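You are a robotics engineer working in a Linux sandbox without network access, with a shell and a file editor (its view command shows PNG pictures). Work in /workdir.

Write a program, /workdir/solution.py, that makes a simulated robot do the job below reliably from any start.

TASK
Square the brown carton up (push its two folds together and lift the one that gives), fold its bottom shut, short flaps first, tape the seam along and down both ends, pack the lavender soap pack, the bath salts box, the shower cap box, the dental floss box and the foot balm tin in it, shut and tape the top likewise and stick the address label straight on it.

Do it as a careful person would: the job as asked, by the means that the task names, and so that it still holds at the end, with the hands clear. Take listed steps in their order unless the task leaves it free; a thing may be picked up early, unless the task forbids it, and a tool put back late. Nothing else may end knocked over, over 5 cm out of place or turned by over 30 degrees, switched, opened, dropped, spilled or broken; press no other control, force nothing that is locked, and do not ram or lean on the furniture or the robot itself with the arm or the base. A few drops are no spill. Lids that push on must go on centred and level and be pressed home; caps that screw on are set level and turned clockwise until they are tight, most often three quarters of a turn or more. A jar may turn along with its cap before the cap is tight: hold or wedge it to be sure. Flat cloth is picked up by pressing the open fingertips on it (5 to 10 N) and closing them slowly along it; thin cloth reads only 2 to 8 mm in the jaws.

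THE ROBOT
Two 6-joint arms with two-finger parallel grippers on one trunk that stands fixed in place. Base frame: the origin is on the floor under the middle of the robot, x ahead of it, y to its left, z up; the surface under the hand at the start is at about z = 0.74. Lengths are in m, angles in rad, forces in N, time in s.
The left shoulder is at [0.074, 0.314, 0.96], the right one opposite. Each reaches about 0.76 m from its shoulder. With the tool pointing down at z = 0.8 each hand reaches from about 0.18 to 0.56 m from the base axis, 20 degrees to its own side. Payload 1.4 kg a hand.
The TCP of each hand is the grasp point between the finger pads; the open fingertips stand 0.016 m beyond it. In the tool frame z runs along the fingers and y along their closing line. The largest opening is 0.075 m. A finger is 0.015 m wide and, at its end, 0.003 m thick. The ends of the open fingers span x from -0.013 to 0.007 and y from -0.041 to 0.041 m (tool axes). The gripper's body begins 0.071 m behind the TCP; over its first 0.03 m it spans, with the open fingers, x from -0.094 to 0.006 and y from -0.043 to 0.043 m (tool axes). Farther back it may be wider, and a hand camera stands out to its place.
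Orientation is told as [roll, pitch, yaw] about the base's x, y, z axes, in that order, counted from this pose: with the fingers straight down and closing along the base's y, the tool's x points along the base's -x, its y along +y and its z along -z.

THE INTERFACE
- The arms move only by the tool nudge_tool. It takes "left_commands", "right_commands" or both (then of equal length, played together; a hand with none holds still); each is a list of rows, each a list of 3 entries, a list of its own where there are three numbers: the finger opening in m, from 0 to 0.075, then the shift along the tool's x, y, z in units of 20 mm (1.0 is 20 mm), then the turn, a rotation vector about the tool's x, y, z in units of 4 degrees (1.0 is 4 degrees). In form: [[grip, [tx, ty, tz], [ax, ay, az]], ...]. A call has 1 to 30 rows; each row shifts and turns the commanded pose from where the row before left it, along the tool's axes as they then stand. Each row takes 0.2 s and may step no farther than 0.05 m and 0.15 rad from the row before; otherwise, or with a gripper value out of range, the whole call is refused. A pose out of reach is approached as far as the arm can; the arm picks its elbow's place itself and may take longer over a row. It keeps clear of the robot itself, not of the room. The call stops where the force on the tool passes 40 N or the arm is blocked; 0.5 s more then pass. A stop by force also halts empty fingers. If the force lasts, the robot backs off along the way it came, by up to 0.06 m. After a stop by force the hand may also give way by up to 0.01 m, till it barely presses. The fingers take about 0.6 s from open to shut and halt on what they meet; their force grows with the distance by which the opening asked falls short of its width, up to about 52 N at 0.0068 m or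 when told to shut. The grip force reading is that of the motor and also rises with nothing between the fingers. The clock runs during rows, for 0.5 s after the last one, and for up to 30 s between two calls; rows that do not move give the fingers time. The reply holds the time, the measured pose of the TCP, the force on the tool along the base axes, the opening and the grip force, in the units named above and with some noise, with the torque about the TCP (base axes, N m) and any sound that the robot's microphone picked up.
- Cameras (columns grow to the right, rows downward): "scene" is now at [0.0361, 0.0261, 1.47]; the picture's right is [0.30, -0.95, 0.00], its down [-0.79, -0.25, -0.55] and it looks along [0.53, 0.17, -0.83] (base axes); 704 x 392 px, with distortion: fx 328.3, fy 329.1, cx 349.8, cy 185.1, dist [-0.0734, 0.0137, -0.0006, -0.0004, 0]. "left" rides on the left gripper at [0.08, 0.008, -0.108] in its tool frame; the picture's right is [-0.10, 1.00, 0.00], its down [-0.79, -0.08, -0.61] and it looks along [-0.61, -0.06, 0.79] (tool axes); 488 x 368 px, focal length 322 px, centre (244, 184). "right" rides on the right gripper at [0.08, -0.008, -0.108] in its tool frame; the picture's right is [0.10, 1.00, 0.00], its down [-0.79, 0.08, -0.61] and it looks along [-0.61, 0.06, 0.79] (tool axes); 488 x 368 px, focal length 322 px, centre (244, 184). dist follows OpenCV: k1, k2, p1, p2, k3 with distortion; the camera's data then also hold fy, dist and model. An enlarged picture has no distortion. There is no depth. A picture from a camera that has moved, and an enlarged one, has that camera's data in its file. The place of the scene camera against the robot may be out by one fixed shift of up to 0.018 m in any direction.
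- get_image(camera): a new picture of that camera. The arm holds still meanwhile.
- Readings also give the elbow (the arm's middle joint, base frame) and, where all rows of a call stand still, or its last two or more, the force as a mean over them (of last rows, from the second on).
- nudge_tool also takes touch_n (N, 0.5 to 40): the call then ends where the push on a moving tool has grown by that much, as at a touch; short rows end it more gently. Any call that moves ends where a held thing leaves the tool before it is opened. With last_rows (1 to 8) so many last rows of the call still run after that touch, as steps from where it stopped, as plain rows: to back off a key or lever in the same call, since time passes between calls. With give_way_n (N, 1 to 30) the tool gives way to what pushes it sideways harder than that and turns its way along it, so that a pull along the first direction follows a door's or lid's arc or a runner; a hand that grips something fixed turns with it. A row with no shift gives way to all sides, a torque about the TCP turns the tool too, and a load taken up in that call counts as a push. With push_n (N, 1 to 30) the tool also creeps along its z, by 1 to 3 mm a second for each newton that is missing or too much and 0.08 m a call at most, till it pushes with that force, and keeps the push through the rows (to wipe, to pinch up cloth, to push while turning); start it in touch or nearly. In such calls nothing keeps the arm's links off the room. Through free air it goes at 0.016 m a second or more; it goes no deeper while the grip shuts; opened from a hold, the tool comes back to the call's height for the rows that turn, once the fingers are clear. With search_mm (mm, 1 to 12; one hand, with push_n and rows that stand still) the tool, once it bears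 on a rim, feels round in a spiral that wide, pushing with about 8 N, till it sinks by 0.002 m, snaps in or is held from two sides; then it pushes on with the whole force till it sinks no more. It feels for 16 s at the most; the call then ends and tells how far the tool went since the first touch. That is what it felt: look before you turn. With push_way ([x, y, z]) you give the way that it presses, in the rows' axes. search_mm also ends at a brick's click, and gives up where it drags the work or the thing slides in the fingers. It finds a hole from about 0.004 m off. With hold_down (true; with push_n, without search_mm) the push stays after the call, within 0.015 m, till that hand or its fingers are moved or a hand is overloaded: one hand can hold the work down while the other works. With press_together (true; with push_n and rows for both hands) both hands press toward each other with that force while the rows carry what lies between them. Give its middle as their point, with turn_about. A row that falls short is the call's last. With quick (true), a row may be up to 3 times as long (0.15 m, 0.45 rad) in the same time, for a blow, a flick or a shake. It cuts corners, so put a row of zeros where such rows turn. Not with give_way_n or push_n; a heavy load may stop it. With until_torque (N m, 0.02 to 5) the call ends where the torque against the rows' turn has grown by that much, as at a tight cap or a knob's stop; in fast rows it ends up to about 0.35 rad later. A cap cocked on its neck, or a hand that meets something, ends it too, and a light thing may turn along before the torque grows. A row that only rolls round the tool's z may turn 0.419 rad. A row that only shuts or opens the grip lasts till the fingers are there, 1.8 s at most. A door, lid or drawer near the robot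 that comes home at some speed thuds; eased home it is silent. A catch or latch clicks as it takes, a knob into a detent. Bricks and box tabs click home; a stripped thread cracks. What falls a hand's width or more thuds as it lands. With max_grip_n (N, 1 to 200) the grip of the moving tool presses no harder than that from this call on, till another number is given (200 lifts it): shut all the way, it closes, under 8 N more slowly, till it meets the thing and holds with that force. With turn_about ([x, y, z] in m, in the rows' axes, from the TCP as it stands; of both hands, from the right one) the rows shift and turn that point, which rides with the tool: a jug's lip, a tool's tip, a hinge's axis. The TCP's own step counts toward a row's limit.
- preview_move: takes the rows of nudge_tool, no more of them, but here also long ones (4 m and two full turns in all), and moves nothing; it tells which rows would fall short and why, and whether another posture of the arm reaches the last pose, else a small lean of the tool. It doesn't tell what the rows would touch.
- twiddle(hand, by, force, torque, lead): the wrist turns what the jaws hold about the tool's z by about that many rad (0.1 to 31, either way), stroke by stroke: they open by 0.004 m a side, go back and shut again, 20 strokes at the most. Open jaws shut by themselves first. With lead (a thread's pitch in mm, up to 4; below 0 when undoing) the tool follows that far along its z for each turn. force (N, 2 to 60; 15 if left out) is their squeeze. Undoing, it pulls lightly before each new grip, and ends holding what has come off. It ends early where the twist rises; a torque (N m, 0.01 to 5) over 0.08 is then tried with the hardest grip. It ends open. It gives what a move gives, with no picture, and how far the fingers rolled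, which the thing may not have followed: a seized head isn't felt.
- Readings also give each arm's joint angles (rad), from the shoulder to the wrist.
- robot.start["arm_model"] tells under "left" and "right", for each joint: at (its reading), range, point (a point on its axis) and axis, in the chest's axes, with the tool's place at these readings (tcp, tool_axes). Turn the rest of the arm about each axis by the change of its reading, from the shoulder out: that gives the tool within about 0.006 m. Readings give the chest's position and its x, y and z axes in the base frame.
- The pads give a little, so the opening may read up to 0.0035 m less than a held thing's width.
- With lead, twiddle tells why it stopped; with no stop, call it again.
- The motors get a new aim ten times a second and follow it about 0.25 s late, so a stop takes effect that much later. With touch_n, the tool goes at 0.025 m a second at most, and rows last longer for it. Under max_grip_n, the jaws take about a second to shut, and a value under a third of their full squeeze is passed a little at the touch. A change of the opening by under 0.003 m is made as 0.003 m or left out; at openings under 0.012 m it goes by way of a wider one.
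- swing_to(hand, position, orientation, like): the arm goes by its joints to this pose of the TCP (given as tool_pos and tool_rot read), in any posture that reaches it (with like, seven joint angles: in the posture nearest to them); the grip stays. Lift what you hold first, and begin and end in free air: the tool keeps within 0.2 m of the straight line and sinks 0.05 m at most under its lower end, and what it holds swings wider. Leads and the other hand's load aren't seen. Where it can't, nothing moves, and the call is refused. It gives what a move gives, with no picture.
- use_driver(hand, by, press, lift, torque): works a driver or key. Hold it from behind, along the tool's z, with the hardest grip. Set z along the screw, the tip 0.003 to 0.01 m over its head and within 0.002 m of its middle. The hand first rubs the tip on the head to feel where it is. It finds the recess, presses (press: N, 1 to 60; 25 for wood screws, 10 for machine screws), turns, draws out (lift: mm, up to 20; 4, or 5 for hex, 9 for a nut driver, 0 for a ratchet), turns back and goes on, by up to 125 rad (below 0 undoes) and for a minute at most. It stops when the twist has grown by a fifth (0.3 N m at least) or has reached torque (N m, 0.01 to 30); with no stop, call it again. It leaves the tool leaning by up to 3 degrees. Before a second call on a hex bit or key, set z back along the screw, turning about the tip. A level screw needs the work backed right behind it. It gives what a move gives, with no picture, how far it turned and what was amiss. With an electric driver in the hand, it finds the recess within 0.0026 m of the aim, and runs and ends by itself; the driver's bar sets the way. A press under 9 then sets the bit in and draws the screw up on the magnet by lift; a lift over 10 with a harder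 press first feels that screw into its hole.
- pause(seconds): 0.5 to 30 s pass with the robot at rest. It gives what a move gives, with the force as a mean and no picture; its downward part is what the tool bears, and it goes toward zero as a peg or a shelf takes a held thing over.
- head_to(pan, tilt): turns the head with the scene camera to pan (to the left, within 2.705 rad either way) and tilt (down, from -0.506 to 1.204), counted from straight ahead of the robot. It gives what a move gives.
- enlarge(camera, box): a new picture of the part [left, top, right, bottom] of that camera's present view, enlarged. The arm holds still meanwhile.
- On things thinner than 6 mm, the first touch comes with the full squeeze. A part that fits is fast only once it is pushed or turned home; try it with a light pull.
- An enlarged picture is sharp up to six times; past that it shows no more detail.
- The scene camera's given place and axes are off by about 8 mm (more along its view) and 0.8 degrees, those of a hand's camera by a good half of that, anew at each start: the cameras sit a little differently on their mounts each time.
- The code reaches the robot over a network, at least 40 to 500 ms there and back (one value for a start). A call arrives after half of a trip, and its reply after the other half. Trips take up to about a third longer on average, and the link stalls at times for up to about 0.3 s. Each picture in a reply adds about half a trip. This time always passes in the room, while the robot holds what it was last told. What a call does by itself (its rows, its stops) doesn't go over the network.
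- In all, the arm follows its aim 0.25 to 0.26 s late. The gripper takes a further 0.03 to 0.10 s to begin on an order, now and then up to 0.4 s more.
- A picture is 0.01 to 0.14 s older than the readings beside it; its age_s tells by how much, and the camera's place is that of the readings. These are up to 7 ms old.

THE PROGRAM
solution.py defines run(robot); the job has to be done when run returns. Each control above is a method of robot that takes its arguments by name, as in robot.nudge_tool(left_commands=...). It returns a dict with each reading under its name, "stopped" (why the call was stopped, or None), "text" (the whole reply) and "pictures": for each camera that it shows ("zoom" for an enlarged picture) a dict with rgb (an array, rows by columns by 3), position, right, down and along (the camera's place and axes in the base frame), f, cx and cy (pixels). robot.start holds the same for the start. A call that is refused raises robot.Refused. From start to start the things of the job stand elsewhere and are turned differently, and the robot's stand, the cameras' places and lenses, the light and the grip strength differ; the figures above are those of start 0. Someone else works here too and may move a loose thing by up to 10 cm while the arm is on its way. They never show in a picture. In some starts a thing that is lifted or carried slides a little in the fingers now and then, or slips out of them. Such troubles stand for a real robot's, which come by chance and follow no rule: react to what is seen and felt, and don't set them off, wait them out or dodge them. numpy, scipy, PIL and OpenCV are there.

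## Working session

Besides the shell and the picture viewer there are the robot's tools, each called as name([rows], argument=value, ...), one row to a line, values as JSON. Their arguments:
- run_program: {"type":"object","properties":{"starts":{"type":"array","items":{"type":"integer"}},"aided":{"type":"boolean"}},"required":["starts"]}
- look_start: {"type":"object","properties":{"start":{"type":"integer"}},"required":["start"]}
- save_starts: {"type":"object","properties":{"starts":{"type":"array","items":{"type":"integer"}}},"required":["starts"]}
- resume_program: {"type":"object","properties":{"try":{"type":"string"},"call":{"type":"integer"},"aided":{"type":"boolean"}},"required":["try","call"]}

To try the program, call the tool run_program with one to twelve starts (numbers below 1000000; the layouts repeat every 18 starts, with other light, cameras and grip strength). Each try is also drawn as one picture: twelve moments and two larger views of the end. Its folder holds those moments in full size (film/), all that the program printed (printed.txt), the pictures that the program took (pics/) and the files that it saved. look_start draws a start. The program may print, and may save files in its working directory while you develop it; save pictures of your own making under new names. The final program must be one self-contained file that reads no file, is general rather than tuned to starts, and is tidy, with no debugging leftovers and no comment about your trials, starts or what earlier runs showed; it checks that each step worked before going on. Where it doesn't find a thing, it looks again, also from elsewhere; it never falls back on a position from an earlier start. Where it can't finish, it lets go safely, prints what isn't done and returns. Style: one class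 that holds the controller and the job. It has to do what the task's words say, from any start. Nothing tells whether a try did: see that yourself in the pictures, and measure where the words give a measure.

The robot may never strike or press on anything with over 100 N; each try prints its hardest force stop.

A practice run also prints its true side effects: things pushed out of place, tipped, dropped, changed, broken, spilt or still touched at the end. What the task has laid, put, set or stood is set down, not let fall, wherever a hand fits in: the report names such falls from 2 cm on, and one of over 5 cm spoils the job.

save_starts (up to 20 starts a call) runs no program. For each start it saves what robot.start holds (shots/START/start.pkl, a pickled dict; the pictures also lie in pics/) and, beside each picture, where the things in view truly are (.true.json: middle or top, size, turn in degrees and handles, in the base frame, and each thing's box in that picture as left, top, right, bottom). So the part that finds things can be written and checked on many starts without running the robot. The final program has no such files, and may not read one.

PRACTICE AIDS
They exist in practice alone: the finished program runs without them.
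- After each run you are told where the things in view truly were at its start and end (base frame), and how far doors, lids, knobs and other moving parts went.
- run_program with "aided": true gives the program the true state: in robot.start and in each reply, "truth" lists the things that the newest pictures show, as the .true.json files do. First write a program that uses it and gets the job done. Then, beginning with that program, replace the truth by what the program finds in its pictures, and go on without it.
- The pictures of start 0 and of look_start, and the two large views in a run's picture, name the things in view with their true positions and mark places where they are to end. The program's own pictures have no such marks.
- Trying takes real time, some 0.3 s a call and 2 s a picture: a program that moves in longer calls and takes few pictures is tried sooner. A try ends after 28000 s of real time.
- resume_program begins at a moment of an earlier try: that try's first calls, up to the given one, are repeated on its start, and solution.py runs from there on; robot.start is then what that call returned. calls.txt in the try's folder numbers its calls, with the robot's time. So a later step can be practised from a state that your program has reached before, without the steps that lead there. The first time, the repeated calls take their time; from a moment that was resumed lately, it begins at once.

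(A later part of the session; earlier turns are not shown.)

```bash
cd /workdir && cat src/c_finding.py src/c_vision.py
```

```text
    # ---------------------------------------------------------------- finding things

    def fit_room(self, picture):
        """The workplace's frame that fits the lines in a picture best, and how well (1 is perfect)."""
        logs = np.log(cv2.GaussianBlur(picture['rgb'], (0, 0), 1.2) + 4)
        signs = np.dstack([logs.mean(2) / 0.5, (logs[..., 0] - logs[..., 2]) / 0.1])
        signs[picture['clear'] < 1] = np.nan
        grid = np.arange(-1.2, 1.2, 0.005)
        plan = sample(signs, project(picture, vec(grid[:, None], grid, TABLE)), np.nan)
        points, outward, kinds = np.hstack([np.broadcast_arrays(np.linspace(a, b, count), 1j * (a - b) / abs(a - b), kind)
                                            for a, b, count, kind in TABLE_LINES])

        def beside(x, y, yaw, gap):
            cells = (x + 1j * y + np.exp(1j * yaw * DEG) * (points + gap * outward)) / 0.005 + 240.5 + 240.5j
            return plan[(*(np.clip(part, 0, 479).astype(int) for part in (cells.real, cells.imag)), kinds.real.astype(int))]

        def rating(*frame, gaps=(0.006, 0.016)):
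            steps = [beside(*frame, gap) - beside(*frame, -gap) for gap in gaps]
            return np.nan_to_num(np.clip(steps, -1, 1)).mean((0, -1))

        frames = vec(*np.meshgrid(np.arange(0.2, 0.8, 0.02), np.arange(-0.5, 0.5, 0.02), np.arange(-60, 61, 4)))
        rates = np.array([rating(*part.reshape(-1, 3).T[..., None], gaps=[0.02]) for part in frames])
        likely, leeway = frames.reshape(-1, 3)[np.argsort(-rates.ravel())[:4]], vec(0.03, 0.03, 5)
        frame, rate = max((self.search(rating, np.c_[one - leeway, one + leeway]) for one in likely), key=lambda fit: fit[1])
        return flat_pose(*frame), rate

    def on_table(self, points):
        """How far points lie within the table's open edges."""
        x, y, _ = np.moveaxis(apply(inv(self.table), points), -1, 0)
        return np.minimum(x - TABLE_FRONT, TABLE_LEFT - y)

    def locate(self, name, picture, shape=None):
        """The pose of a thing on the table, by its colour and its shape (points of its hull), or None."""
        hue, spread, levels, shape = LOOKS[name][:3] + (LOOKS[name][3] if shape is None else shape,)
        hues, saturation, light = colours(picture['rgb'])
        rows, columns = np.indices(light.shape)
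        ground, spots = (on_level(picture, vec(columns, rows), TABLE + z) for z in (0, shape[:, 2].max()))
        inside = (np.maximum(self.on_table(ground), self.on_table(spots)) > -0.04) & (picture['clear'] > 0)
        inside &= block_distance(self.room['furniture'][0], spots) > -0.06
        inside &= apply(inv(self.table), spots)[..., 0] < TABLE_BACK + 0.06
        if name == 'label':
            strength = np.exp(light - np.median(light[inside & (saturation < 0.25)])) * (saturation < 0.3)
        else:
            strength = saturation * (np.abs(wrap(hues - hue)) < spread) * ((saturation < 0.78) | (name != 'carton'))
        area, fits = cv2.contourArea(cv2.convexHull(shape[:, :2].astype(np.float32))), []
        link = int(picture['f'] * (0.06 if name == 'gun' else 0.006) / (picture['pose'][2, 3] - TABLE)) + 1
        for level in levels:
            mask = cv2.morphologyEx((inside & (strength > level)).astype(np.uint8), cv2.MORPH_OPEN, np.ones((3, 3)))
            count, groups, stats, _ = cv2.connectedComponentsWithStats(cv2.dilate(mask, np.ones((link, link))))
            for group in 1 + np.argsort(-stats[1:, cv2.CC_STAT_AREA])[:8]:
                pixels = cv2.convexHull(cv2.findNonZero(mask * (groups == group)))[:, 0]
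                covered = cv2.contourArea(spots[pixels[:, 1], pixels[:, 0], :2].astype(np.float32))
                if 0.3 < covered / area < 3.5:
                    T, misfit, plain = fit_hull(picture, pixels.astype(float), shape)
                    fits.append((misfit / np.sqrt(area) + 0.03 * (1 - plain), T))
        misfit, T = min(fits, key=lambda fit: fit[0], default=(1, None))
        self.misfit = misfit
        return self.right_way_round(name, picture, light, T) if misfit < 0.06 else None

    def right_way_round(self, name, picture, light, T):
        """Turns a pose round where the dark mark lies at the other end: the carton's slots, the label's feeder."""
        if name == 'carton':
            marks = vec(np.linspace(-0.047, -0.023, 25)[:, None], np.r_[-0.115:-0.06:0.005, 0.06:0.115:0.005], 0.008)
        elif name == 'label':
            marks = vec(np.linspace(-0.046, -0.034, 7)[:, None], np.linspace(-0.025, 0.025, 40), FEEDER_TOP)
        else:
            return T

        def mark(T):
            pixels = project(picture, apply(T, marks))
            values = np.where(sample(picture['clear'], pixels) > 0.99, sample(light, pixels), np.nan)
            if name == 'label':
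                return np.nan_to_num(np.abs(np.diff(values))).mean()
            return np.nan_to_num(values[:-10] + values[10:] - 2 * values[5:-5]).mean(1).max()

        return max(T, T @ spun(Z, 180), key=mark)

    def put(self, name, T):
        self.things[name] = T
        if name == 'carton':
            self.carton = lying(*T[:2, 3], yaw_of(T))
        else:
            self.room[name] = placed(T, SHAPES[name])

    def views(self, name):
        """Pictures in which to look for a thing: where it was, then all over the table, then from the hands."""
        spots = apply(self.table, vec(-0.08, vec(-0.2, 0.2, -0.6), 0))
        if name in self.things:
            yield self.scene_picture(place(self.things[name]), 0.24 if name in ('carton', 'gun') else 0.15)
            spots = np.vstack([place(self.things[name]), spots])
        self.park(*HANDS)
        for spot in spots:
            yield self.scene_picture(spot, 0.28)
        for spot in spots:
            hand = 'left' if spot[1] > 0 else 'right'
            for q in self.viewpoints(hand, spot, 2):
                self.travel(hand, forward(hand, q))
                yield self.hand_picture(hand)
            self.park(hand)

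    def find(self, name):
        """The pose of a thing on the table, from new pictures."""
        for picture in self.views(name):
            T = self.locate(name, picture)
            if T is not None:
                self.put(name, T)
                self.dfound(name, picture)
                return T
        raise Trouble(f'the {name} is nowhere to be seen')

    def still_there(self, name, hand):
        """Takes a close look from the hand that is about to take a thing, and tells whether it lies as expected."""
        part, offset = ('handle', moved(-0.088, HANDLE_Y, 0)) if name == 'gun' else (name, np.eye(4))
        before, picture = self.things[name] @ offset, self.hand_picture(hand)
        T = self.locate(part, picture)
        if T is not None:
            turn = wrap(yaw_of(T) - yaw_of(before), 1 if name == 'foot balm tin' else 180)
            if np.linalg.norm(place(T) - place(before)) < 0.03 and abs(turn) < 12:
                self.put(name, flat_pose(*T[:2, 3], yaw_of(before) + turn) @ inv(offset))
                self.dfound(name, picture)
                return True
        print('?still', name, T is not None and r1(place(T) - place(before)), self.misfit)
        self.park(hand)
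        self.find(name)
        return False

    def find_room(self):
        table, rate = self.fit_room(self.scene_picture())
        print('!room', r1(table[:2, 3]), r1([yaw_of(table), rate * 100], 1))
        if rate > 0.45:
            self.table, self.room['furniture'] = table, placed(table, FURNITURE)
        return rate > 0.45

    def look_round(self):
        """Finds the workplace, calibrates arms and cameras, and finds all the things of the job."""
        self.park(*HANDS)
        for pan in (self.state['head pan, tilt'][0], 0, -0.8, 0.8):
            self.turn_head(pan)
            if self.find_room():
                break
        else:
            raise Trouble('the table is nowhere to be seen')
        x, y, _ = apply(self.table, (-0.08, -0.19, 0))
        self.turn_head(np.arctan2(y, x))
        self.room['unknown'] = [block((TABLE_FRONT, -1, 0), (1, TABLE_LEFT, 0.08), self.table)]
        for _ in range(3):
            self.find('carton')
            if self.calibrate():
                break
        else:
            raise Trouble('the cameras do not agree on where the carton is')
        self.find_room()
        pictures = [self.scene_picture(apply(self.table, (x, y, 0)), 0.27) for x, y in ((-0.15, 0.17), (0, -0.5))]
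        for name in SHAPES:
            T = self.locate(name, pictures[name not in GOODS])
            if T is not None:
                self.put(name, T)
            self.find(name) if T is None else self.dfound(name, pictures[name not in GOODS])
        del self.room['unknown']
        self.gun_home = self.things['gun']
    # ---------------------------------------------------------------- pictures

    def camera_of(self, picture, errors=None):
        """Where a picture's camera truly was, given the errors of the joints and of the mounts."""
        errors, hand = self.errors if errors is None else errors, picture['hand']
        if hand is None:
            T = picture['given']
            return pose(T[:3, 3] + errors['scene'][:3], from_rotvec(errors['scene'][3:]) @ T[:3, :3])
        mount = pose(errors[hand][6:9], from_rotvec(errors[hand][9:]))
        return forward(hand, picture['joints'] + errors[hand][:6]) @ picture['given'] @ mount

    def prepare(self, raw, hand):
        picture = {key: raw[key] for key in ('f', 'cx', 'cy')}
        rgb = raw['rgb'].astype(np.float32)
        picture.update(rgb=rgb, hand=hand, given=camera_pose(raw), card=card_map(rgb), warm=rgb[..., 0] - rgb[..., 2])
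        if hand:
            picture['joints'] = self.joints(hand) - self.errors[hand][:6]
            picture['given'] = inv(self.read_pose(hand)) @ picture['given']
        picture['pose'] = self.camera_of(picture)
        clear = np.pad(np.ones(np.array(rgb.shape[:2]) - 2, np.float32), 1)
        for arm in HANDS:
            centres, radii = arm_balls(arm, self.joints(arm), self.state[arm + '_grip_width'], self.held[arm])
            seen = apply(inv(picture['pose']), centres)
            margin = np.where(seen[:, 2] < 0.2, 0.008 - 0.9 * radii, 0.005) if arm == hand else 0.009
            sizes = (radii + margin) * np.linalg.norm(seen, axis=1) / seen[:, 2] ** 2
            discs = project(picture, centres)[:, None] + picture['f'] * sizes[:, None, None] * ring(0, 0, 0, 1, 12)[:, :2]
            groups = [range(0, 4), range(4, 10), range(10, 14), range(14, 17), range(17, 20)] * (arm != hand)
            groups += [range(20, 28), range(28, 41), range(41, 54)] + [[i] for i in range(54, len(radii))]
            for group in groups:
                group = [i for i in group if seen[i, 2] > max(radii[i], 0.45 * np.linalg.norm(seen[i]))]
                if group:
                    hull = cv2.convexHull(np.clip(discs[group].reshape(-1, 2), -9999, 9999).astype(np.int32))
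                    cv2.fillConvexPoly(clear, hull, 0)
        picture['clear'] = clear
        return picture

    def hand_picture(self, hand):
        self.state.update(self.robot.get_image(camera=hand))
        return self.prepare(self.state['pictures'][hand], hand)

    def turn_head(self, pan):
        self.state.update(self.robot.head_to(pan=float(pan), tilt=1.0))
        raw = self.robot.get_image(camera='scene')['pictures']['scene']
        self.overview = self.prepare(raw, None)

    def scene_picture(self, point=None, radius=0.25):
        """An undistorted picture of the scene camera: all of it, or what lies round a point."""
        size = vec(*self.overview['rgb'].shape[1::-1])
        middle, half = size / 2, size / 2
        if point is not None:
            distance = np.linalg.norm(point - self.overview['pose'][:3, 3])
            half = np.minimum(self.overview['f'] * radius / distance * vec(1.3, 1), half)
            middle = np.clip(project(self.overview, point), half, size - half)
        box = [int(v) for v in np.r_[middle - half, middle + half]]
        self.state.update(self.robot.enlarge(camera='scene', box=box))
        return self.prepare(self.state['pictures']['zoom'], None)

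    def fit_outline(self, pictures, model, x, spread, reaches, cameras=None, firsts=None):
        """Fits x so that the outline of the blocks model(x) lies on the edges of card in the pictures.

        spread is the expected error of x; firsts may tell for each picture where the blocks seem to be in it.
        Gives x and, for each picture, the share of the outline that was found.
        """
        guess, spread = np.array(x, float), np.array(spread, float)
        scaled, shares = np.zeros(len(guess)), [0] * len(pictures)

        def views(x):
            return [{**p, 'pose': cameras(p, x)} for p in pictures] if cameras else pictures

        for reach in reaches:
            x = guess + scaled * spread
            blocks, found = model(x), []
            for k, picture in enumerate(views(x)):
                numbers, points, normals, pixels = outline(picture, firsts[k] if firsts else blocks)
                offsets, good = find_edges(picture, pixels, normals, reach)
                visible = sample(picture['clear'], pixels[:, None] + normals[:, None] * vec(-4, 4)[:, None]).min(1)
                shares[k] = (good & (np.abs(offsets) < 2)).sum() / max((visible > 0.99).sum(), 20)
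                found.append([a[good] for a in (numbers, points, normals, pixels + normals * offsets[:, None])])
            width, firsts = 12 if firsts else max(1.0, reach / 4), None

            def residuals(scaled):
                x = guess + scaled * spread
                frames, parts = np.array([T for T, _ in model(x)]), [scaled]
                for picture, (numbers, points, normals, targets) in zip(views(x), found):
                    world = np.einsum('nij,nj->ni', frames[numbers, :3, :3], points) + frames[numbers, :3, 3]
                    miss = ((project(picture, world) - targets) * normals).sum(1) / width
                    parts.append(0.4 * np.sign(miss) * np.sqrt(np.log1p(miss ** 2)))
                return np.concatenate(parts)

            scaled = least_squares(residuals, scaled, max_nfev=8, diff_step=None).x
        return guess + scaled * spread, shares

    def survey(self, pictures, shift=(0.01, 0.01, 0), turn=(0, 0, 4), shear=0, flaps=0, reaches=(20, 12, 6, 3, 3)):
        """Corrects the carton's place, turn (base axes), shear and flaps, each known to within the given spread."""
        spread = np.r_[shift, turn, shear, (np.zeros((2, 4)) + flaps).ravel()]
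        free, known = spread > 0, np.r_[np.zeros(6), self.shear, self.flaps.ravel()]

        def state(x):
            full = known.copy()
            full[free] = x
            frame = pose(place(self.carton) + full[:3], from_rotvec(full[3:6] * DEG) @ self.carton[:3, :3])
            return frame, full[6], full[7:].reshape(2, 4)

        def model(x):
            frame, *shape = state(x)
            return placed(frame, carton_panels(*shape))

        x, shares = self.fit_outline(pictures, model, known[free], spread[free], reaches)
        self.carton, self.shear, self.flaps = state(x)
        print('!survey', r1(place(self.carton)), r1([yaw_of(self.carton), self.shear], 1), r1(self.flaps, 1), r1(shares, 100),'front',r1(place(self.carton@wall_frame(self.shear,0)@moved(0,-CARD/2,0))))
        return min(shares)

    # ---------------------------------------------------------------- calibration

    def looking(self, hand, point, azimuth, tilt, spin, distance):
        """The tool pose from which the hand's camera sees a point above the fingers, looking in a given way."""
        camera = pose(point) @ leaning(azimuth, tilt, spin) @ moved(0, 0, TIP - distance) @ spun(X, -14)
        return camera @ inv(self.mounts[hand])

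    def viewpoints(self, hand, point, count, tilt=50):
        """Well spread joint angles from which the hand's camera sees a point above the fingers."""
        draw = self.random.uniform((-130, 0, 0, 0.34), (130, tilt, 360, 0.44), (600, 4)).T
        q, margin = inverse(hand, self.looking(hand, point, *draw))
        q = q[margin > 0.15]
        q = q[self.clearance(hand, q, more=self.panels()) > 0.05]
        chosen = [self.aim[hand]]
        while len(chosen) <= min(count, len(q)):
            chosen.append(q[np.linalg.norm((q[:, None] - chosen) * vec(2, 2, 2, 1, 1, 0.6), axis=2).min(1).argmax()])
        return sorted(chosen[1:], key=lambda one: one[5])

    def calibrate(self):
        """Finds the errors of the joints and of the cameras from pictures of the flat carton. Tells whether they agree."""
        middle, panels = place(self.carton), carton_panels(FLAT)
        pictures = [self.scene_picture(middle, 0.24)]
        for hand in HANDS:
            for q in self.viewpoints(hand, middle, 6):
                self.travel(hand, forward(hand, q))
                pictures.append(self.hand_picture(hand))
            self.park(hand)
        pictures.append(self.scene_picture(middle, 0.24))

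        def errors(x):
            return {'scene': x[3:9], 'left': x[9:21], 'right': x[21:33]}

        def model(x):
            return placed(lying(*x[:3]), panels)

        start = np.r_[middle[:2], yaw_of(self.carton), np.concatenate(list(self.errors.values())) * 0]
        firsts = [self.locate('carton', {**picture, 'pose': self.camera_of(picture, errors(start))}) for picture in pictures]
        pictures = [picture for picture, T in zip(pictures, firsts) if T is not None]
        firsts = [model([*T[:2, 3], start[2] + wrap(yaw_of(T) - start[2], 180)]) for T in firsts if T is not None]
        arm = [0.015] * 3 + [0.025] * 3 + [0.004] * 3 + [0.008] * 3
        x, shares = self.fit_outline(pictures, model, start, [0.03, 0.03, 3] + [0.01] * 3 + [0.012] * 3 + arm * 2,
                                     (16, 14, 8, 4, 3), lambda p, x: self.camera_of(p, errors(x)), firsts)
        print('!cal', r1(shares, 100), r1(x[:2]), round(x[2], 1), r1(x[3:]))
        for hand in HANDS:
            self.aim[hand] = self.aim[hand] + errors(x)[hand][:6] - self.errors[hand][:6]
        self.carton, self.errors = lying(*x[:3]), errors(x)
        self.overview['pose'] = self.camera_of(self.overview)
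        agreeing = [picture['hand'] for picture, share in zip(pictures, shares) if share > 0.6]
        return agreeing.count(None) == 2 and min(map(agreeing.count, HANDS)) >= 3

    def park(self, *hands):
        for hand in hands:
            rest = moved(0.25, 0.42 * SIDE[hand], 1.0) @ leaning(25 * SIDE[hand], 5)
            if np.linalg.norm(place(self.aimed(hand)) - place(rest)) > 0.02:
                self.travel(hand, rest)
                self.synchronise(hand)

    def look_over(self, shear=0, flaps=0):
        """Takes both arms out of the view and finds the standing carton anew: near where it was, else anywhere."""
        self.park(*HANDS)
        before, foot = (self.carton, self.shear, self.flaps), flat_pose(*self.carton[:2, 3], 0)
        shape = apply(inv(foot), corners_of(self.panels()))
        for attempt in range(3):
            picture = self.scene_picture(place(self.carton), 0.24 + 0.06 * attempt)
            T = self.locate('carton', picture, shape) if attempt else foot
            if T is not None:
                self.carton = flat_pose(*T[:2, 3], wrap(yaw_of(T), 180)) @ inv(foot) @ self.carton
                share = self.survey([picture], (0.012, 0.012, 0), (0, 0, 5), shear,
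                                    [np.zeros(4) + flaps, np.zeros(4)], (30, 20, 12, 6, 3, 3))
                self.rep('seen',0)
                if share > 0.7:
                    return
            print('?look again', self.misfit)
            self.carton, self.shear, self.flaps = before
        raise Trouble('the carton does not stand as it should')
```

```bash
cd /workdir && cat src/d_square.py src/e_fold.py
```

```text
    # ---------------------------------------------------------------- squaring the carton up

    def panels(self):
        return [] if self.carton is None else placed(self.carton, carton_panels(self.shear, self.flaps))

    def under_hinge(self):
        """The table under the middle of the flat carton's back flap's hinge: y away from its edge, z up."""
        middle = place(self.carton @ flap_frame(FLAT, BACK, 0))
        return flat_pose(*middle[:2], yaw_of(self.carton))

    def slide(self, goal, period, top, reach):
        """Both hands press on the carton's top, within a reach of its middle, and slide it as near as can be to a goal."""
        start, (middle, half) = (*self.carton[:2, 3], yaw_of(self.carton)), self.hull()
        foot = inv(flat_pose(*start))
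        walls = placed(foot, self.panels()[:4])

        def ways(counts, x, y, turn, bow_x, bow_y, *presses):
            keys = [start, start, ((start[0] + x) / 2 + bow_x, (start[1] + y) / 2 + bow_y, start[2] + turn / 2),
                    (x, y, start[2] + turn)]
            feet = flat_pose(*glide(keys, counts))
            return feet, {hand: feet @ moved(along, across, top) @ leaning(*lean)
                          for hand, (along, across, *lean) in zip(HANDS, (presses[:5], presses[5:]))}

        def rating(x, y, turn, *choice):
            feet, poses = ways((2, 2, 2), x, y, turn, *choice)
            feet = joined(feet, feet[:, -1:])
            poses = {hand: raised(joined(way, way[:, -1:]), vec(0.04, 0, 0, 0, 0, 0, 0.04)) for hand, way in poses.items()}
            options = dict(push=-SLIDING * Z, opening=0, more=placed(feet, walls[:4 * (top > 0.05)]))
            room = np.min([self.rate('left', poses['left'], other=inverse('right', poses['right'])[0], **options),
                           self.rate('right', poses['right'], other=False, **options),
                           self.berth(feet[:, 2:-1] @ foot @ self.carton @ middle, half) + 0.01], 0)
            miss = (np.hypot(x - goal[0], y - goal[1]) + 0.002 * np.abs(wrap(start[2] + turn - goal[2], period))
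                    + 0.2 * np.hypot(*choice[:2]))
            narrow = np.maximum(1.4 * reach[0] - np.abs(choice[2] - choice[7]), 0)
            return np.minimum(room, 0.012) - (0.05 * miss + 0.05 * narrow + 2e-5 * (choice[5] + choice[10]))[:, 0]

        press = [(-reach[0], reach[0]), (-reach[1], reach[1]), (-180, 180), (0, 35), (-180, 180)]
        near = vec(*goal[:2], wrap(goal[2] - start[2], period), 0, 0)[:, None] + np.outer((0.08, 0.1, 25, 0.08, 0.08), (-1, 1))
        choice, rate = self.search(rating, list(near) + press * 2, 0.005)
        print('!slide', np.round(choice, 2), r1([rate]))
        self.demand(rate + 0.01, 'slide the carton')
        feet, poses = ways((1, 9, 9), *choice)
        for hand in HANDS:
            self.travel(hand, raised(poses[hand][0], 0.04), 0)
        self.play({hand: self.steps(hand, raised(poses[hand][0], vec(0.025, 0.012, 0.004, 0))) for hand in HANDS})
        pushes = {hand: SLIDING * (0.3 * unit(np.diff(place(way), axis=0, prepend=place(way[:1]) + Z)) - Z)
                  for hand, way in poses.items()}
        self.play({hand: self.steps(hand, joined(way, way[-1], way[-1]), push=np.r_[pushes[hand], [-SLIDING * Z] * 2])
                   for hand, way in poses.items()})
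        self.play({hand: self.steps(hand, raised(poses[hand][-1], vec(0, 0.015, 0.04))) for hand in HANDS})
        self.carton = feet[-1] @ foot @ self.carton

    def find_flat(self):
        self.park(*HANDS)
        self.things['carton'] = self.carton
        self.find('carton')
        self.survey([self.scene_picture(place(self.carton), 0.24)])

    def raise_flap(self):
        """Pinches the back flap between a fingertip at its hinge and one at its edge, and bends it up."""
        frame = self.under_hinge()

        def contact(side, opening):
            return vec(0.003, -np.sign(side) * opening / 2, TIP)

        def pinch(along, side, skew, roll, opening=0.071):
            rolled = frame @ moved(0, 0, 0.008) @ spun(-X, roll) @ moved(along, -0.0052, 0.0036 - 0.04 * along)
            tool = spun(X, 7) @ leaning(90 + 90 * np.sign(side), skew)
            return rolled @ tool @ pose(Z * TIP - contact(side, opening))

        def rating(along, side, skew, roll):
            room = self.rate('right', pinch(along, side, skew, roll * vec(0, 0.5, 1)), push=-20 * Z, opening=OPEN)
            return np.minimum(room, 0.006) * 1e4 + roll[:, 0] - 0.1 * np.abs(skew[:, 0] - 15)

        (along, side, skew, roll), rate = self.search(rating, [(-0.01, 0.055), (-1, 1), (0, 30), (25, 60)])
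        print('!pinch', r1([along]), r1([side, skew, roll, rate], 1))
        start, press = pinch(along, side, skew, 0, OPEN), np.r_[-20 * Z, contact(side, 0.071)]
        self.travel('right', raised(start, 0.025), OPEN)
        self.follow('right', raised(start, vec(0.018, 0.011, 0.006, 0.003, 0.001, 0)))
        self.move('right', start, push=np.r_[-20 * Z, contact(side, OPEN)])
        self.move('right', pinch(along, side, skew, 0), opening=0.064, push=press, max_grip_n=12)
        self.play({'right': [step for angle in np.r_[np.linspace(3, roll, int(roll / 3)), [roll] * 10] for step in
                             self.steps('right', [pinch(along, side, skew, angle)],
                                        push=np.r_[press, -frame[:3, 0] * angle / 150])]})
        self.rep('roll',0)
        self.move('right', self.aimed('right'), opening=OPEN, max_grip_n=200)
        self.move('right', raised(pinch(along, side, skew, 0.6 * roll, OPEN), 0.035))
        self.flaps[UPPER, BACK] = -rest_after(roll - 3)
        self.survey([self.scene_picture(place(self.carton), 0.24)])

    def scoop(self, along, side, skew, lean):
        """The tool at the raised back flap for a given opening, and the depth to which it takes the flap."""
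        rest = -self.flaps[UPPER, BACK] * DEG
        edge = vec(-FLAP * np.cos(rest) - 0.002, 0.0087 + FLAP * np.sin(rest))
        lowest = 0.0105 + 0.008 * np.abs(np.sin(skew * DEG))
        depth = np.minimum((edge[1] - lowest) / np.cos(lean * DEG), 0.03)
        frame = self.under_hinge() @ moved(-along, *edge) @ spun(X, lean)

        def tool(opening, short=0.0, above=0.0):
            return frame @ moved(0, opening / 2 - short, above - depth) @ leaning(90 + 90 * np.sign(side), skew)

        return tool, depth

    def holds(self, values, grips):
        """The carton's frame and the hands' poses for values of (x, y, yaw, tilt, lift, shear, front, back flap)."""
        carton, shear = standing(*values[:5]), values[5]
        return carton, {hand: carton @ flap_frame(shear, wall, values[6 + wall // 2]) @ grips[hand]
                        for hand, wall in (('left', FRONT), ('right', BACK))}

    def plan_squaring(self):
        """Chooses the two grips and the way of the carton from lying flat to standing, bent well past square."""
        lying_at = [*place(self.carton)[:2], yaw_of(self.carton), 0, 0, FLAT, 0]

        def layout(along, side, skew, lean, left_along, left_side, left_skew, x, y, yaw, tilt, peak, turn, more, splay,
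                   end_x, end_y, back):
            tool, depth = self.scoop(along, side, skew, lean)
            grips = {'right': flap_grip(along, depth, -side, skew),
                     'left': flap_grip(left_along, 0.026, left_side, left_skew)}
            keys = [lying_at + [lean - 90], lying_at + [-peak], lying_at + [-rest_after(peak)],
                    [x, y, yaw, tilt, 0, FLAT, 0, -rest_after(peak)],
                    [(2 * x + end_x) / 3, (2 * y + end_y) / 3, yaw + turn, 90, 0.015, 50, -splay, -splay],
                    [end_x, end_y, yaw + turn + more, 90, 0.015, OVERBEND, -splay, -splay],
                    [end_x, end_y, yaw + turn + more + back, 90, 0.01, 90, -splay, -splay]]
            return tool, grips, keys

        def rating(*choice):
            tool, grips, keys = layout(*choice)
            values = glide(keys, (1, 1, 3, 2, 2, 1))
            carton, poses = self.holds(values, grips)
            flaps = placed(carton, carton_panels(values[5], [[values[6], 0, values[7], 0], [0] * 4])[4:8])
            left, right, away = poses['left'][:, 4:], inverse('right', poses['right'][:, 4:])[0], moved(0, 0, -0.05)
            return np.min([
                self.rate('right', tool(0.05, 0.009, vec(0, 0.045)), opening=0.05, other=False),
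                self.rate('right', poses['right'], (), opening=0, other=False, more=flaps[:2] + flaps[3:]),
                self.rate('left', left, (), opening=0, other=right, more=[(T[:, 4:], half) for T, half in flaps[1:]]),
                self.rate('left', left[:, :1] @ away, (), opening=0.045, other=right[:, :1],
                          more=[(T[:, 4:5], half) for T, half in flaps[1:]]),
                *(inverse(hand, poses[hand][:, -1] @ away)[1] / 10 for hand in HANDS),
                self.free_space(carton_points(carton[:, 2:], values[5][:, 2:])) - 0.01,
                self.on_table(carton_points(carton[:, -1:], 90.0)).min((-1, -2)) - 0.005], 0)

        self.opening['right'] = 0
        y, least_lean = self.carton[1, 3], max(20, 57 + self.flaps[UPPER, BACK])
        choice, rate = self.search(rating, [(-0.085, -0.02), (-1, 1), (-30, 30), (least_lean, 60),
                                            (0.045, 0.09), (-1, 1), (-25, 25), (0.3, 0.5), (y - 0.12, y + 0.12),
                                            (-150, -40), (40, 70), (70, 90), (-70, 20), (-110, 0), (0, 20),
                                            (0.32, 0.52), (-0.2, 0.1), (-30, 60)], 0.014)
        self.opening['right'] = OPEN
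        print('!plan', r1(choice[[0, 4, 7, 8, 15, 16]]), r1(choice[[1, 5]] > 0, 1), r1(choice[[2, 3, 6, 9, 10, 11, 12, 13, 14, 17]], 1), r1([rate]))
        self.demand(rate, 'square the carton up')
        return layout(*choice)

    def shear_now(self, grips):
        """The shear that follows from where the two hands hold the front and the back flap."""
        front, back = (self.tool(hand) @ inv(grips[hand]) for hand in HANDS)
        across, along = place(back) - place(front), unit(front[:3, 0] - back[:3, 0])
        return np.arctan2(np.linalg.norm(np.cross(across, along)), across @ along) / DEG

    def carry(self, values, grips, effort=0.0):
        """Both hands carry the carton through values (see holds) and shear it with an effort in N."""
        carton, poses = self.holds(values, grips)
        way = (carton @ spun(Z, values[5]))[:, :3, 1] * np.reshape(effort, (-1, 1))
        steps = {hand: [self.steps(hand, [T], push=np.r_[-SIDE[hand] * force + 0.5 * Z, 0, 0, FLAP - 0.01])[0]
                        for T, force in zip(poses[hand], way)] for hand in HANDS}
        self.carton = carton[-1]
        self.play(steps)

    def grip_seen(self, hand, wall):
        """How a hand holds an upper flap, by the carton's surveyed pose."""
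        T = inv(self.carton @ flap_frame(self.shear, wall, self.flaps[UPPER, wall])) @ self.tool(hand)
        side, (along, _, height) = np.sign(T[0, 0]), apply(T, Z * TIP)
        skew = np.arctan2(-side * T[0, 2], -T[2, 2]) / DEG
        print('!grip', hand, r1([along, _, FLAP - height]), r1([side, skew], 1))
        return flap_grip(along, FLAP - height, side, skew)

    def join_in(self, grips):
        """The left hand takes the front flap of the carton that the right one holds up."""
        def goal():
            return self.carton @ flap_frame(FLAT, FRONT, 0) @ grips['left']

        self.travel('left', goal() @ moved(0, 0, -0.065), 0.045)
        for _ in range(3):
            pictures = [self.scene_picture(place(self.carton), 0.24), self.hand_picture('left')]
            share = self.survey(pictures, (0.01,) * 3, (4, 4, 3), 0, [[0, 0, 5, 0], [0] * 4], (30, 20, 12, 6, 3, 3))
            self.rep('tilt',0)
            if share > 0.4:
                grips['right'] = self.grip_seen('right', BACK)
                self.follow('left', goal() @ moved(0, 0, np.linspace(-0.045, 0, 7)))
                self.grip('left', 0)
                if self.has_flap('left'):
                    return
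                self.grip('left', 0.045)
                self.move('left', goal() @ moved(0, 0, -0.065), 0.012)
        raise Trouble('the left hand does not get the front flap')

    def square_up(self):
        """Raises the back flap, lifts the carton by it, and opens it with both hands till it stays square."""
        self.shear, self.flaps = FLAT, np.zeros((2, 4))
        self.find_flat()
        for _ in range(2):
            x, y, _ = place(self.under_hinge())
            if not (0.35 < x < 0.49 and -0.3 < y < -0.05 and -118 < yaw_of(self.carton) < -68):
                self.slide((0.45, -0.1, -90), 360, 0.007, (0.16, 0.04))
                self.find_flat()
        self.raise_flap()
        self.rep('up',0)
        tool, grips, keys = self.plan_squaring()
        self.travel('right', tool(0.05, 0.009, 0.045), 0.05)
        self.follow('right', tool(0.05, *glide([(0.009, 0.045), (0.009, 0), (0, 0)], (6, 3))))
        self.play({'right': [self.steps('right', [tool(opening)], opening)[0] for opening in (0.042, 0.034, 0.026)]})
        self.move('right', tool(0.018), opening=0)
        self.move('right', self.holds(glide([keys[0]] * 2, [1]), grips)[1]['right'][0], 0.008)
        self.check_flap('right')
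        _, poses = self.holds(glide(keys[:3], (6, 6)), grips)
        hinge, shares = place(inv(grips['right']) @ moved(grips['right'][0, 3], 0, 0)), vec(5, 7, 9, 10, 10, 10, 8, 6, 4, 2, 1, 0)
        pushes = np.array([np.r_[-0.8 * share * Z, hinge, -0.04 * share * self.carton[:3, 0]] for share in shares])
        self.follow('right', poses['right'][:6], push=pushes[:6])
        self.robot.pause(seconds=4)
        self.rep('bent',0.24)
        self.follow('right', poses['right'][6:], push=pushes[6:])
        carton, poses = self.holds(glide(keys[2:4], [16]), grips)
        self.follow('right', poses['right'], push=np.r_[0.5 * Z, 0, 0, 0.06])
        self.carton, self.flaps[UPPER, BACK] = carton[-1], keys[3][7]
        try:
            self.join_in(grips)
        except Trouble:
            self.park('left')
            self.follow('right', poses['right'][::-1], push=np.r_[0.5 * Z, 0, 0, 0.06])
            self.carton = lying(*keys[0][:3])
            raise
        self.carry(glide(keys[3:5], [12]), grips, np.linspace(1, 2.5, 12))
        self.carry(glide(keys[4:6], [16]), grips, np.linspace(2.5, 4.5, 16))
        self.robot.pause(seconds=10)
        self.rep(round(self.shear_now(grips)))
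        down = keys[6][:4] + [-0.004] + keys[6][5:]
        self.carry(glide(keys[5:] + [down], (14, 3)), grips, np.r_[np.linspace(4, 0, 8), [0] * 9])
        self.rep(round(self.shear_now(grips)),0)
        self.play({hand: self.steps(hand, joined(*[self.aimed(hand)] * 3), 0.04) for hand in HANDS})
        self.play({hand: self.steps(hand, self.aimed(hand) @ moved(0, 0, np.linspace(-0.01, -0.05, 5))) for hand in HANDS})
        self.carton, self.shear = standing(*down[:3]), 90.0
        self.flaps[UPPER] = (-5, 0, -28, 0)
        self.look_over(8, (6, 0, 8, 0))

    # ---------------------------------------------------------------- folding the flaps

    def folding_rate(self, carton, *tilts):
        panels = carton_panels(90.0)
        around, angles = placed(carton, panels[:5] + panels[6:7]), vec(0, 0, 45, 90, 120, 145)
        ways = {hand: raised(folder(carton, hand, angles, *tilts[2 * i:2 * i + 2], 0.025 * np.eye(6)[0])[1], 0.03 * np.eye(6)[0])
                for i, hand in enumerate(HANDS)}
        room = np.minimum(self.rate('left', ways['left'], opening=FOLD_OPENING, other=inverse('right', ways['right'])[0],
                                    more=around),
                          self.rate('right', ways['right'], opening=FOLD_OPENING, other=False, more=around))
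        return np.minimum(room, 0.012) + 0.004 * np.abs(carton[..., 1, 0]).ravel() - 0.004

    def fold_short_flaps(self, peak):
        """Both hands push the short flaps in together, far past level, and hold them till the creases set."""
        choice = self.arrange(self.folding_rate, FOLDING_RANGES, 0.008)
        tilts = dict(zip(HANDS, choice.reshape(2, 2)))
        now, effort = dict.fromkeys(HANDS, 0.0), dict.fromkeys(HANDS, FOLD_FORCE)

        def at(hand, angle, gap=0.0):
            return folder(self.carton, hand, angle, *tilts[hand], gap)

        def sweep(angles, sizes):
            steps = {}
            for hand in HANDS:
                flaps, poses = at(hand, angles[hand])
                steps[hand] = self.steps(hand, poses, push=flaps[:, :3, 1] * sizes[hand][:, None])
            self.play(steps)

        for hand in HANDS:
            self.travel(hand, raised(at(hand, 0.0, 0.025)[1], 0.03), FOLD_OPENING)
        self.play({hand: self.steps(hand, raised(at(hand, 0.0, vec(0.025, 0.02, 0.014, 0.008, 0.002))[1],
                                                 vec(0.015, 0, 0, 0, 0))) for hand in HANDS})
        for _ in range(10):
            angles = {hand: np.linspace(now[hand], min(now[hand] + 28, min(now.values()) + 45, peak), 6)[1:]
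                      for hand in HANDS}
            sweep(angles, {hand: effort[hand] * np.clip(angles[hand] / 25, 0, 1) for hand in HANDS})
            for hand in HANDS:
                _, inward, up = apply(inv(at(hand, 0.0)[0]) @ self.tool(hand), (-0.003, 0, 0.01))
                now[hand] = min(wrap(np.arctan2(inward, up) / DEG - 82) + 90, peak)
                felt = -self.force(hand) @ at(hand, now[hand])[0][:3, 1]
                effort[hand] = np.clip(felt, 0.7 * FOLD_FORCE, 1.6 * FOLD_FORCE)
            self.rep(str(r1(list(now.values()),1)),.2*(_ in(0,2)))
            if min(now.values()) > peak - 5:
                break
        if min(now.values()) < peak - 20:
            raise Trouble('the short flaps do not fold')
        self.robot.pause(seconds=8)
        self.rep('held',.2)
        rest = rest_after(peak)
        sweep(dict.fromkeys(HANDS, np.linspace(peak, rest - 12, 10)),
              dict.fromkeys(HANDS, FOLD_FORCE * np.linspace(0.6, -0.3, 10).clip(0)))
        self.play({hand: self.steps(hand, raised(at(hand, rest - 12)[1], vec(0.02, 0.04, 0.06))) for hand in HANDS})
        self.flaps[UPPER, 1::2], self.shear = rest, 90.0
        self.look_over(2, (6, 0, 6, 0))

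    def crease(self, wall):
        """Grips a long flap and bends it in, pressing the carton onto the table."""
        rest = self.flaps[UPPER, wall]
        others = [panel for i, panel in enumerate(carton_panels(self.shear, self.flaps)[:8]) if i != 4 + wall]

        def way(carton, along, side, skew, angle, shares):
            return carton @ flap_frame(self.shear, wall, rest + (angle - rest) * shares) @ flap_grip(along, GRIP_DEPTH, side, skew)

        def hand_rate(hand, carton, *choice):
            poses = way(carton, *choice, np.linspace(0, 1, 4))
            room = np.minimum(self.rate(hand, poses, (), -8 * Z, opening=0.004, other=False, more=placed(carton, others)),
                              self.rate(hand, poses[:, :3] @ moved(0, 0, -0.048), (), opening=0.036, other=False))
            return np.minimum(room, 0.006) + 3e-4 * (choice[3][:, 0] - 78) - 1e-5 * np.abs(choice[2][:, 0])

        def rating(carton, *choice):
            return np.maximum(*(hand_rate(hand, carton, *choice) for hand in HANDS))

        choice = self.arrange(rating, [(-0.085, 0.085), (-1, 1), (-70, 70), (60, 78)], 0.003, 360)
        hand = max(HANDS, key=lambda hand: hand_rate(hand, self.carton, *choice[:, None, None]))
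        along, side, skew, angle = choice
        self.park(OTHER[hand])
        self.take_flap(hand, way(self.carton, *choice, 0.0))
        hinge = apply(inv(flap_grip(along, GRIP_DEPTH, side, skew)), (along, 0, 0))
        axis = (self.carton @ wall_frame(self.shear, wall))[:3, 0]

        def pushes(presses, torques):
            return np.array([np.r_[-press * Z, hinge, -torque * axis] for press, torque in zip(presses, torques)])

        shares = np.linspace(0, 1, 16)
        self.follow(hand, way(self.carton, *choice, shares), push=pushes([8] * 16, np.minimum(2 * shares, 0.4)))
        self.robot.pause(seconds=6)
        self.check_flap(hand)
        self.flaps[UPPER, wall], easing = rest_after(angle), np.linspace(0.7, 0, 8)
        shares = np.linspace(1, (self.flaps[UPPER, wall] - rest) / (angle - rest), 8)
        self.follow(hand, way(self.carton, *choice, shares), push=pushes(8 * easing, 0.4 * easing))
        self.leave_flap(hand)
        self.look_over(0, (6, 0, 6, 0))
```

```bash
cd /workdir && cat src/e_move.py
```

```text
    # ---------------------------------------------------------------- moving the carton between both hands

    def is_shut(self):
        return self.flaps[UPPER, ::2].min() > 75

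    def hull(self):
        """The block that holds the carton, in the carton's frame."""
        corners = corners_of(carton_panels(self.shear, self.flaps))
        return block(corners.min(0), corners.max(0))

    def best_place(self, rating, ranges, enough, period):
        """The x, y and yaw at which the carton stands best for a step, as near as can be to where it is."""
        middle, half = block((-0.114, -0.079, -0.05), (0.114, 0.079, 0.05))
        near, now = self.carton, yaw_of(self.carton)

        def anywhere(x, y, yaw, *choice):
            carton = flat_pose(x, y, yaw, near[2, 3])
            away = np.hypot(x - near[0, 3], y - near[1, 3]) + 0.002 * np.abs(yaw - now)
            room = self.berth(raised(carton, -0.05) @ middle, half, placed(self.gun_home, GUN_BLOCKS))
            return np.minimum(rating(carton, *choice), room) - 0.005 * away[:, 0]

        spot, rate = self.search(anywhere, [(0.28, 0.52), (-0.28, 0.15), (now - period / 2, now + period / 2)] + ranges, enough)
        print('!there', np.round(spot, 3), r1([rate]))
        return spot[:3], rate

    def arrange(self, rating, ranges, enough, period=180):
        """The best numbers for a step, as rating(carton, *numbers) judges. Where need be, the carton is moved first."""
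        for attempt in range(5):
            choice, rate = self.search(lambda *choice: rating(self.carton, *choice), ranges, enough)
            print('!here', np.round(choice, 3), r1([rate]))
            if rate >= enough or self.is_shut() and not self.packed:
                return choice
            spot, better = self.best_place(rating, ranges, enough, period)
            if rate >= max(better - 0.001 - 0.002 * attempt, enough - 0.012):
                return choice
            if self.is_shut():
                self.slide(spot, period, 2 * HINGE[0] + CARD, (0.095, 0.055))
                self.look_over()
            else:
                self.drag(*spot, period)
        raise Trouble('there is no place on the table where the arms can work on the carton')

    def flap_hold(self, wall, along, side, skew):
        return flap_frame(self.shear, wall, self.flaps[UPPER, wall]) @ flap_grip(along, GRIP_DEPTH, side, skew)

    def take_flap(self, hand, hold):
        self.travel(hand, hold @ moved(0, 0, -0.05), 0.036)
        self.move(hand, hold, 0.01)
        self.grip(hand, 0, max_grip_n=200)
        self.check_flap(hand)

    def has_flap(self, hand):
        self.rep('flap',0)
        return 0.001 < self.state[hand + '_grip_width'] < 0.008

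    def check_flap(self, hand):
        if not self.has_flap(hand):
            raise Trouble('the flap is not between the fingers')

    def leave_flap(self, hand, distance=0.048):
        self.grip(hand, 0.024)
        self.move(hand, self.aimed(hand) @ moved(0, 0, -distance), 0.012)

    def drag(self, x, y, yaw, period):
        """Takes the carton by a long flap and slides it as near as can be to a place and turn."""
        (middle, half), panels = self.hull(), carton_panels(self.shear, self.flaps)[:8]
        start, height = (*self.carton[:2, 3], yaw_of(self.carton)), self.carton[2, 3]

        def way(counts, mid_x, mid_y, end_x, end_y, turn):
            keys = [start, start, (mid_x, mid_y, start[2] + turn / 2), (end_x, end_y, start[2] + turn)]
            return flat_pose(*glide(keys, counts), height)

        def best(hand, wall):
            def rating(along, side, skew, mid_x, mid_y, end_x, end_y, turn):
                cartons = way((1, 3, 3), mid_x, mid_y, end_x, end_y, turn)
                poses = cartons @ self.flap_hold(wall, along, side, skew)
                others = placed(cartons, panels[4:4 + wall] + panels[5 + wall:])
                room = np.min([self.rate(hand, poses, (), opening=0.03, other=False, more=others),
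                               self.rate(hand, poses[:, ::6] @ moved(0, 0, -0.05), (), opening=0.036, other=False),
                               self.berth(cartons[:, 1:] @ middle, half) + 0.008], 0)
                miss = np.hypot(end_x - x, end_y - y) + 0.002 * np.abs(wrap(start[2] + turn - yaw, period))
                detour = np.hypot(2 * mid_x - end_x - start[0], 2 * mid_y - end_y - start[1]) + np.abs(along)
                return np.minimum(room, 0.008) - (0.03 * miss + 0.003 * detour + 1e-6 * np.abs(turn))[:, 0]

            spots = [(0.26, 0.54), (-0.3, 0.18)]
            choice, rate = self.search(rating, [(-0.08, 0.08), (-1, 1), (-65, 65)] + spots * 2 + [(-period / 2 - 25, period / 2 + 25)])
            return rate, hand, wall, choice

        options = [best(hand, wall) for hand in HANDS for wall in (FRONT, BACK)]
        rate, hand, wall, choice = max(options, key=lambda option: option[0])
        print('!drag', r1([o[0] for o in options],1e4), hand, wall, r1(choice[[0, 3, 4, 5, 6]]), r1(choice[[1, 2, 7]], 1))
        hold, cartons = self.flap_hold(wall, *choice[:3]), way([1] + [max(8, int(abs(choice[7]) / 10))] * 2, *choice[3:])
        self.park(OTHER[hand])
        self.take_flap(hand, self.carton @ hold)
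        self.follow(hand, raised(cartons, 0.005) @ hold, push=0.5 * self.weight * Z)
        self.carton = cartons[-1]
        self.move(hand, raised(self.carton, -0.001) @ hold)
        self.leave_flap(hand)
        self.look_over(3, (4, 0, 4, 0))

    def berth(self, T, half, more=()):
        """The room that a block has on its way (..., poses, 4, 4), less a margin: to the things and the table's edge."""
        points = rim_of(T, half)
        small = corners_of([part for name in SHAPES for part in self.room.get(name, ())] + list(more))
        gap = np.minimum(self.free_space(points), block_distance((T, half), small).min((-1, -2)))
        return np.minimum(gap - 0.012, self.on_table(points).min((-1, -2)) + 0.01)

    def tipped(self, start, way, counts, end_x, end_y, turn):
        """The carton's poses through a quarter turn about its short axis, close over the table."""
        (middle, half), x, y = self.hull(), start[..., 0, 3], start[..., 1, 3]
        keys = [(x, y, 0, 0, 0)] * 2 + [((x + end_x) / 2, (y + end_y) / 2, turn / 2, 45, 0.012), (end_x, end_y, turn, 90, 0)]
        x, y, yaw, roll, lift = glide(keys, counts)
        carton = flat_pose(x, y, yaw) @ pose(R=start[..., :3, :3]) @ spun(Y, way * roll)
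        return raised(carton, TABLE + lift - corners_of([(carton @ middle, half)])[..., 2].min(-1))

    def tipping_rate(self, hand, hold, cartons, other=False):
        """The room for a hand that tips the carton. Where given, the other hand's joints count at the start."""
        (middle, half), poses = self.hull(), cartons @ hold
        ends = poses[:, ::4] @ moved(0, 0, -0.05)
        rooms = [self.rate(hand, poses, (), opening=0.004, other=False, more=placed(cartons, carton_panels(90.0)[:4])),
                 self.rate(hand, ends, (), opening=0.036, other=False),
                 self.berth(cartons[:, 1:] @ middle, half) - 0.005]
        if other is not False:
            rooms.append(self.rate(hand, joined(poses[:, :1], poses[:, :1], ends[:, :1]), (), opening=0.036, other=other))
        return np.min(rooms, 0)

    def upright_rate(self, hand, wall, start, way, mate, along, side, skew, *end):
        """How well a hand takes the carton, which stands on its end, over from its mate's pose and tips it upright."""
        cartons, mates = self.tipped(start, way, (1, 2, 2), *end), mate @ moved(0, 0, vec(0, -0.06, 0))
        room = self.tipping_rate(hand, self.flap_hold(wall, along, side, skew), cartons, inverse(OTHER[hand], mates)[0])
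        return np.minimum(room, 0.012) + 0.1 * self.packing_rate(cartons[:, -1:])

    def tip_over(self, hand, hold, way, end):
        """Turns the carton, which a hand holds by a flap, through a quarter turn and sets it down."""
        cartons = self.tipped(self.carton, way, (1, 9, 9), *end)
        self.load[hand] = np.r_[self.weight * 0.7 * Z, place(inv(hold))]
        self.follow(hand, raised(cartons, 0.003) @ hold)
        self.load[hand], self.carton = None, cartons[-1]
        self.move(hand, raised(self.carton, -0.001) @ hold, 0.002)
        self.check_flap(hand)

    def press_on(self, hand, hold):
        self.move(hand, hold, 0.008)
        self.follow(hand, [hold] * 3, push=np.outer(vec(0.3, 0.7, 1), -HOLD_DOWN * Z))

    def ease_off(self, hand):
        """Ends a push and draws the fingers off along their own length, so that the card does not come along."""
        hold = self.aimed(hand)
        self.follow(hand, [hold, hold] + list(hold @ moved(0, 0, vec(-0.005, -0.011, -0.018))) + [lifted(hold)])

    def hold_down(self, hand, mates):
        """Presses a hand on the taped top, clear of the other hand's poses."""
        top = self.carton @ spun(X, 180) @ moved(0, 0, HINGE[0] + CARD / 2)
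        mate, near = inverse(OTHER[hand], mates)[0], apply(inv(top), place(mates[-1]))

        def rating(x, y, azimuth, tilt, spin):
            hold = pressing(top, x, y, azimuth, tilt, spin)
            room = self.rate(hand, joined(hold, hold, lifted(hold)), push=-HOLD_DOWN * Z, opening=HOLD_OPENING, other=mate,
                             more=self.panels()[:4])
            return np.minimum(room, 0.015) - (5e-5 * tilt + 0.02 * np.hypot(x - near[0] / 2, y - near[1] / 4))[:, 0]

        choice, rate = self.search(rating, [(-0.07, 0.07), (-0.03, 0.03), (-180, 180), (0, 45), (-180, 180)], 0.008)
        print('!hold', np.round(choice, 2), r1([rate]))
        self.travel(hand, lifted(pressing(top, *choice)), HOLD_OPENING)
        self.press_on(hand, pressing(top, *choice))

    def corner_rate(self, hand, carton, wall, end):
        """The room for a hand that comes to the end of a lower long flap. The carton's z points down."""
        poses = carton @ moved(end * (1 - wall) * vec(0, 0.045), 0, 0) @ corner_grip(wall, end, 0.03, 50)
        return self.rate(hand, poses, ('table',), other=False)

    def plan_turning(self):
        """The hand, the wall, the corner and the numbers with which the carton is best stood on an end wall."""
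        def best(hand, wall, end, next_wall):
            def rating(height, tilt, *choice):
                hold, way = corner_grip(wall, end, height, tilt), end * (1 - wall)
                cartons = self.tipped(self.carton, way, (1, 2, 2), *choice[:3])
                entry = self.carton @ moved(0.045 * way, 0, 0) @ hold
                return np.min([self.tipping_rate(hand, hold, cartons) + 0.004, self.rate(hand, entry, other=False),
                               self.upright_rate(OTHER[hand], next_wall, cartons[:, -1:], way, cartons[:, -1:] @ hold,
                                                 *choice[3:])], 0)

            choice, rate = self.search(rating, [(0.022, 0.033), (46, 58)] + TIPPING_RANGES[3:] + TIPPING_RANGES, 0.004)
            return rate, hand, wall, end, choice

        options = [best(hand, wall, end, next_wall) for hand in HANDS for wall in (FRONT, BACK) for end in (-1, 1)
                   if self.corner_rate(hand, self.carton, wall, end) > -0.015
                   for next_wall in (FRONT, BACK)]
        return max(options, key=lambda option: option[0], default=[-1, 'left', 0, 0, 0])

    def turn_over(self):
        """Turns the carton onto its taped bottom: one hand stands it on an end wall, the other tips it on from there."""
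        if self.is_shut():
            self.carton, self.shear, self.flaps = self.carton @ spun(Y, 180), 90.0, np.array([[0.0] * 4, [90.0] * 4])
        rate, hand, wall, end, choice = self.plan_turning()
        print('!end', r1([rate]), hand, wall, end, np.round(choice, 2))
        self.demand(rate, 'turn the carton over')
        hold, outward = corner_grip(wall, end, *choice[:2]), (self.carton @ wall_frame(90.0, wall))[:3, 0] * end
        gaps, mate, way = np.linspace(0.045, 0, 10), OTHER[hand], end * (1 - wall)
        entry = pose(np.outer(gaps, outward)) @ self.carton @ hold
        self.travel(hand, entry[0], 0.028)
        self.hold_down(mate, entry[[0, -1, -1]])
        self.follow(hand, entry, push=np.outer(np.clip(1 - gaps / 0.025, 0, 1), -3 * outward))
        self.follow(hand, [self.aimed(hand)] * 2, 0, push=-3 * outward, max_grip_n=200)
        self.move(hand, self.aimed(hand))
        self.check_flap(hand)
        self.ease_off(mate)
        self.park(mate)
        self.tip_over(hand, hold, way, choice[2:5])
        self.survey([self.scene_picture(place(self.carton), 0.24)], (0.012, 0.012, 0), (2, 2, 5), 0, [[3, 8] * 2, [0] * 4],
                    (30, 20, 12, 6, 3, 3))

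        def best(wall):
            choice, rate = self.search(lambda *choice: self.upright_rate(mate, wall, self.carton, way, self.aimed(hand), *choice),
                                       TIPPING_RANGES, 0.004)
            return rate, wall, choice

        rate, wall, choice = max(map(best, (FRONT, BACK)), key=lambda option: option[0])
        print('!upright', r1([rate]), wall, np.round(choice, 2))
        hold = self.flap_hold(wall, *choice[:3])
        self.take_flap(mate, self.carton @ hold)
        self.leave_flap(hand, 0.07)
        self.rep('left',.2)
        self.park(hand)
        self.tip_over(mate, hold, way, choice[3:])
        self.leave_flap(mate)
        self.carton = flat_pose(*self.carton[:2, 3], yaw_of(self.carton), TABLE + HINGE[0] + CARD / 2)
        self.look_over(0, 6)
```

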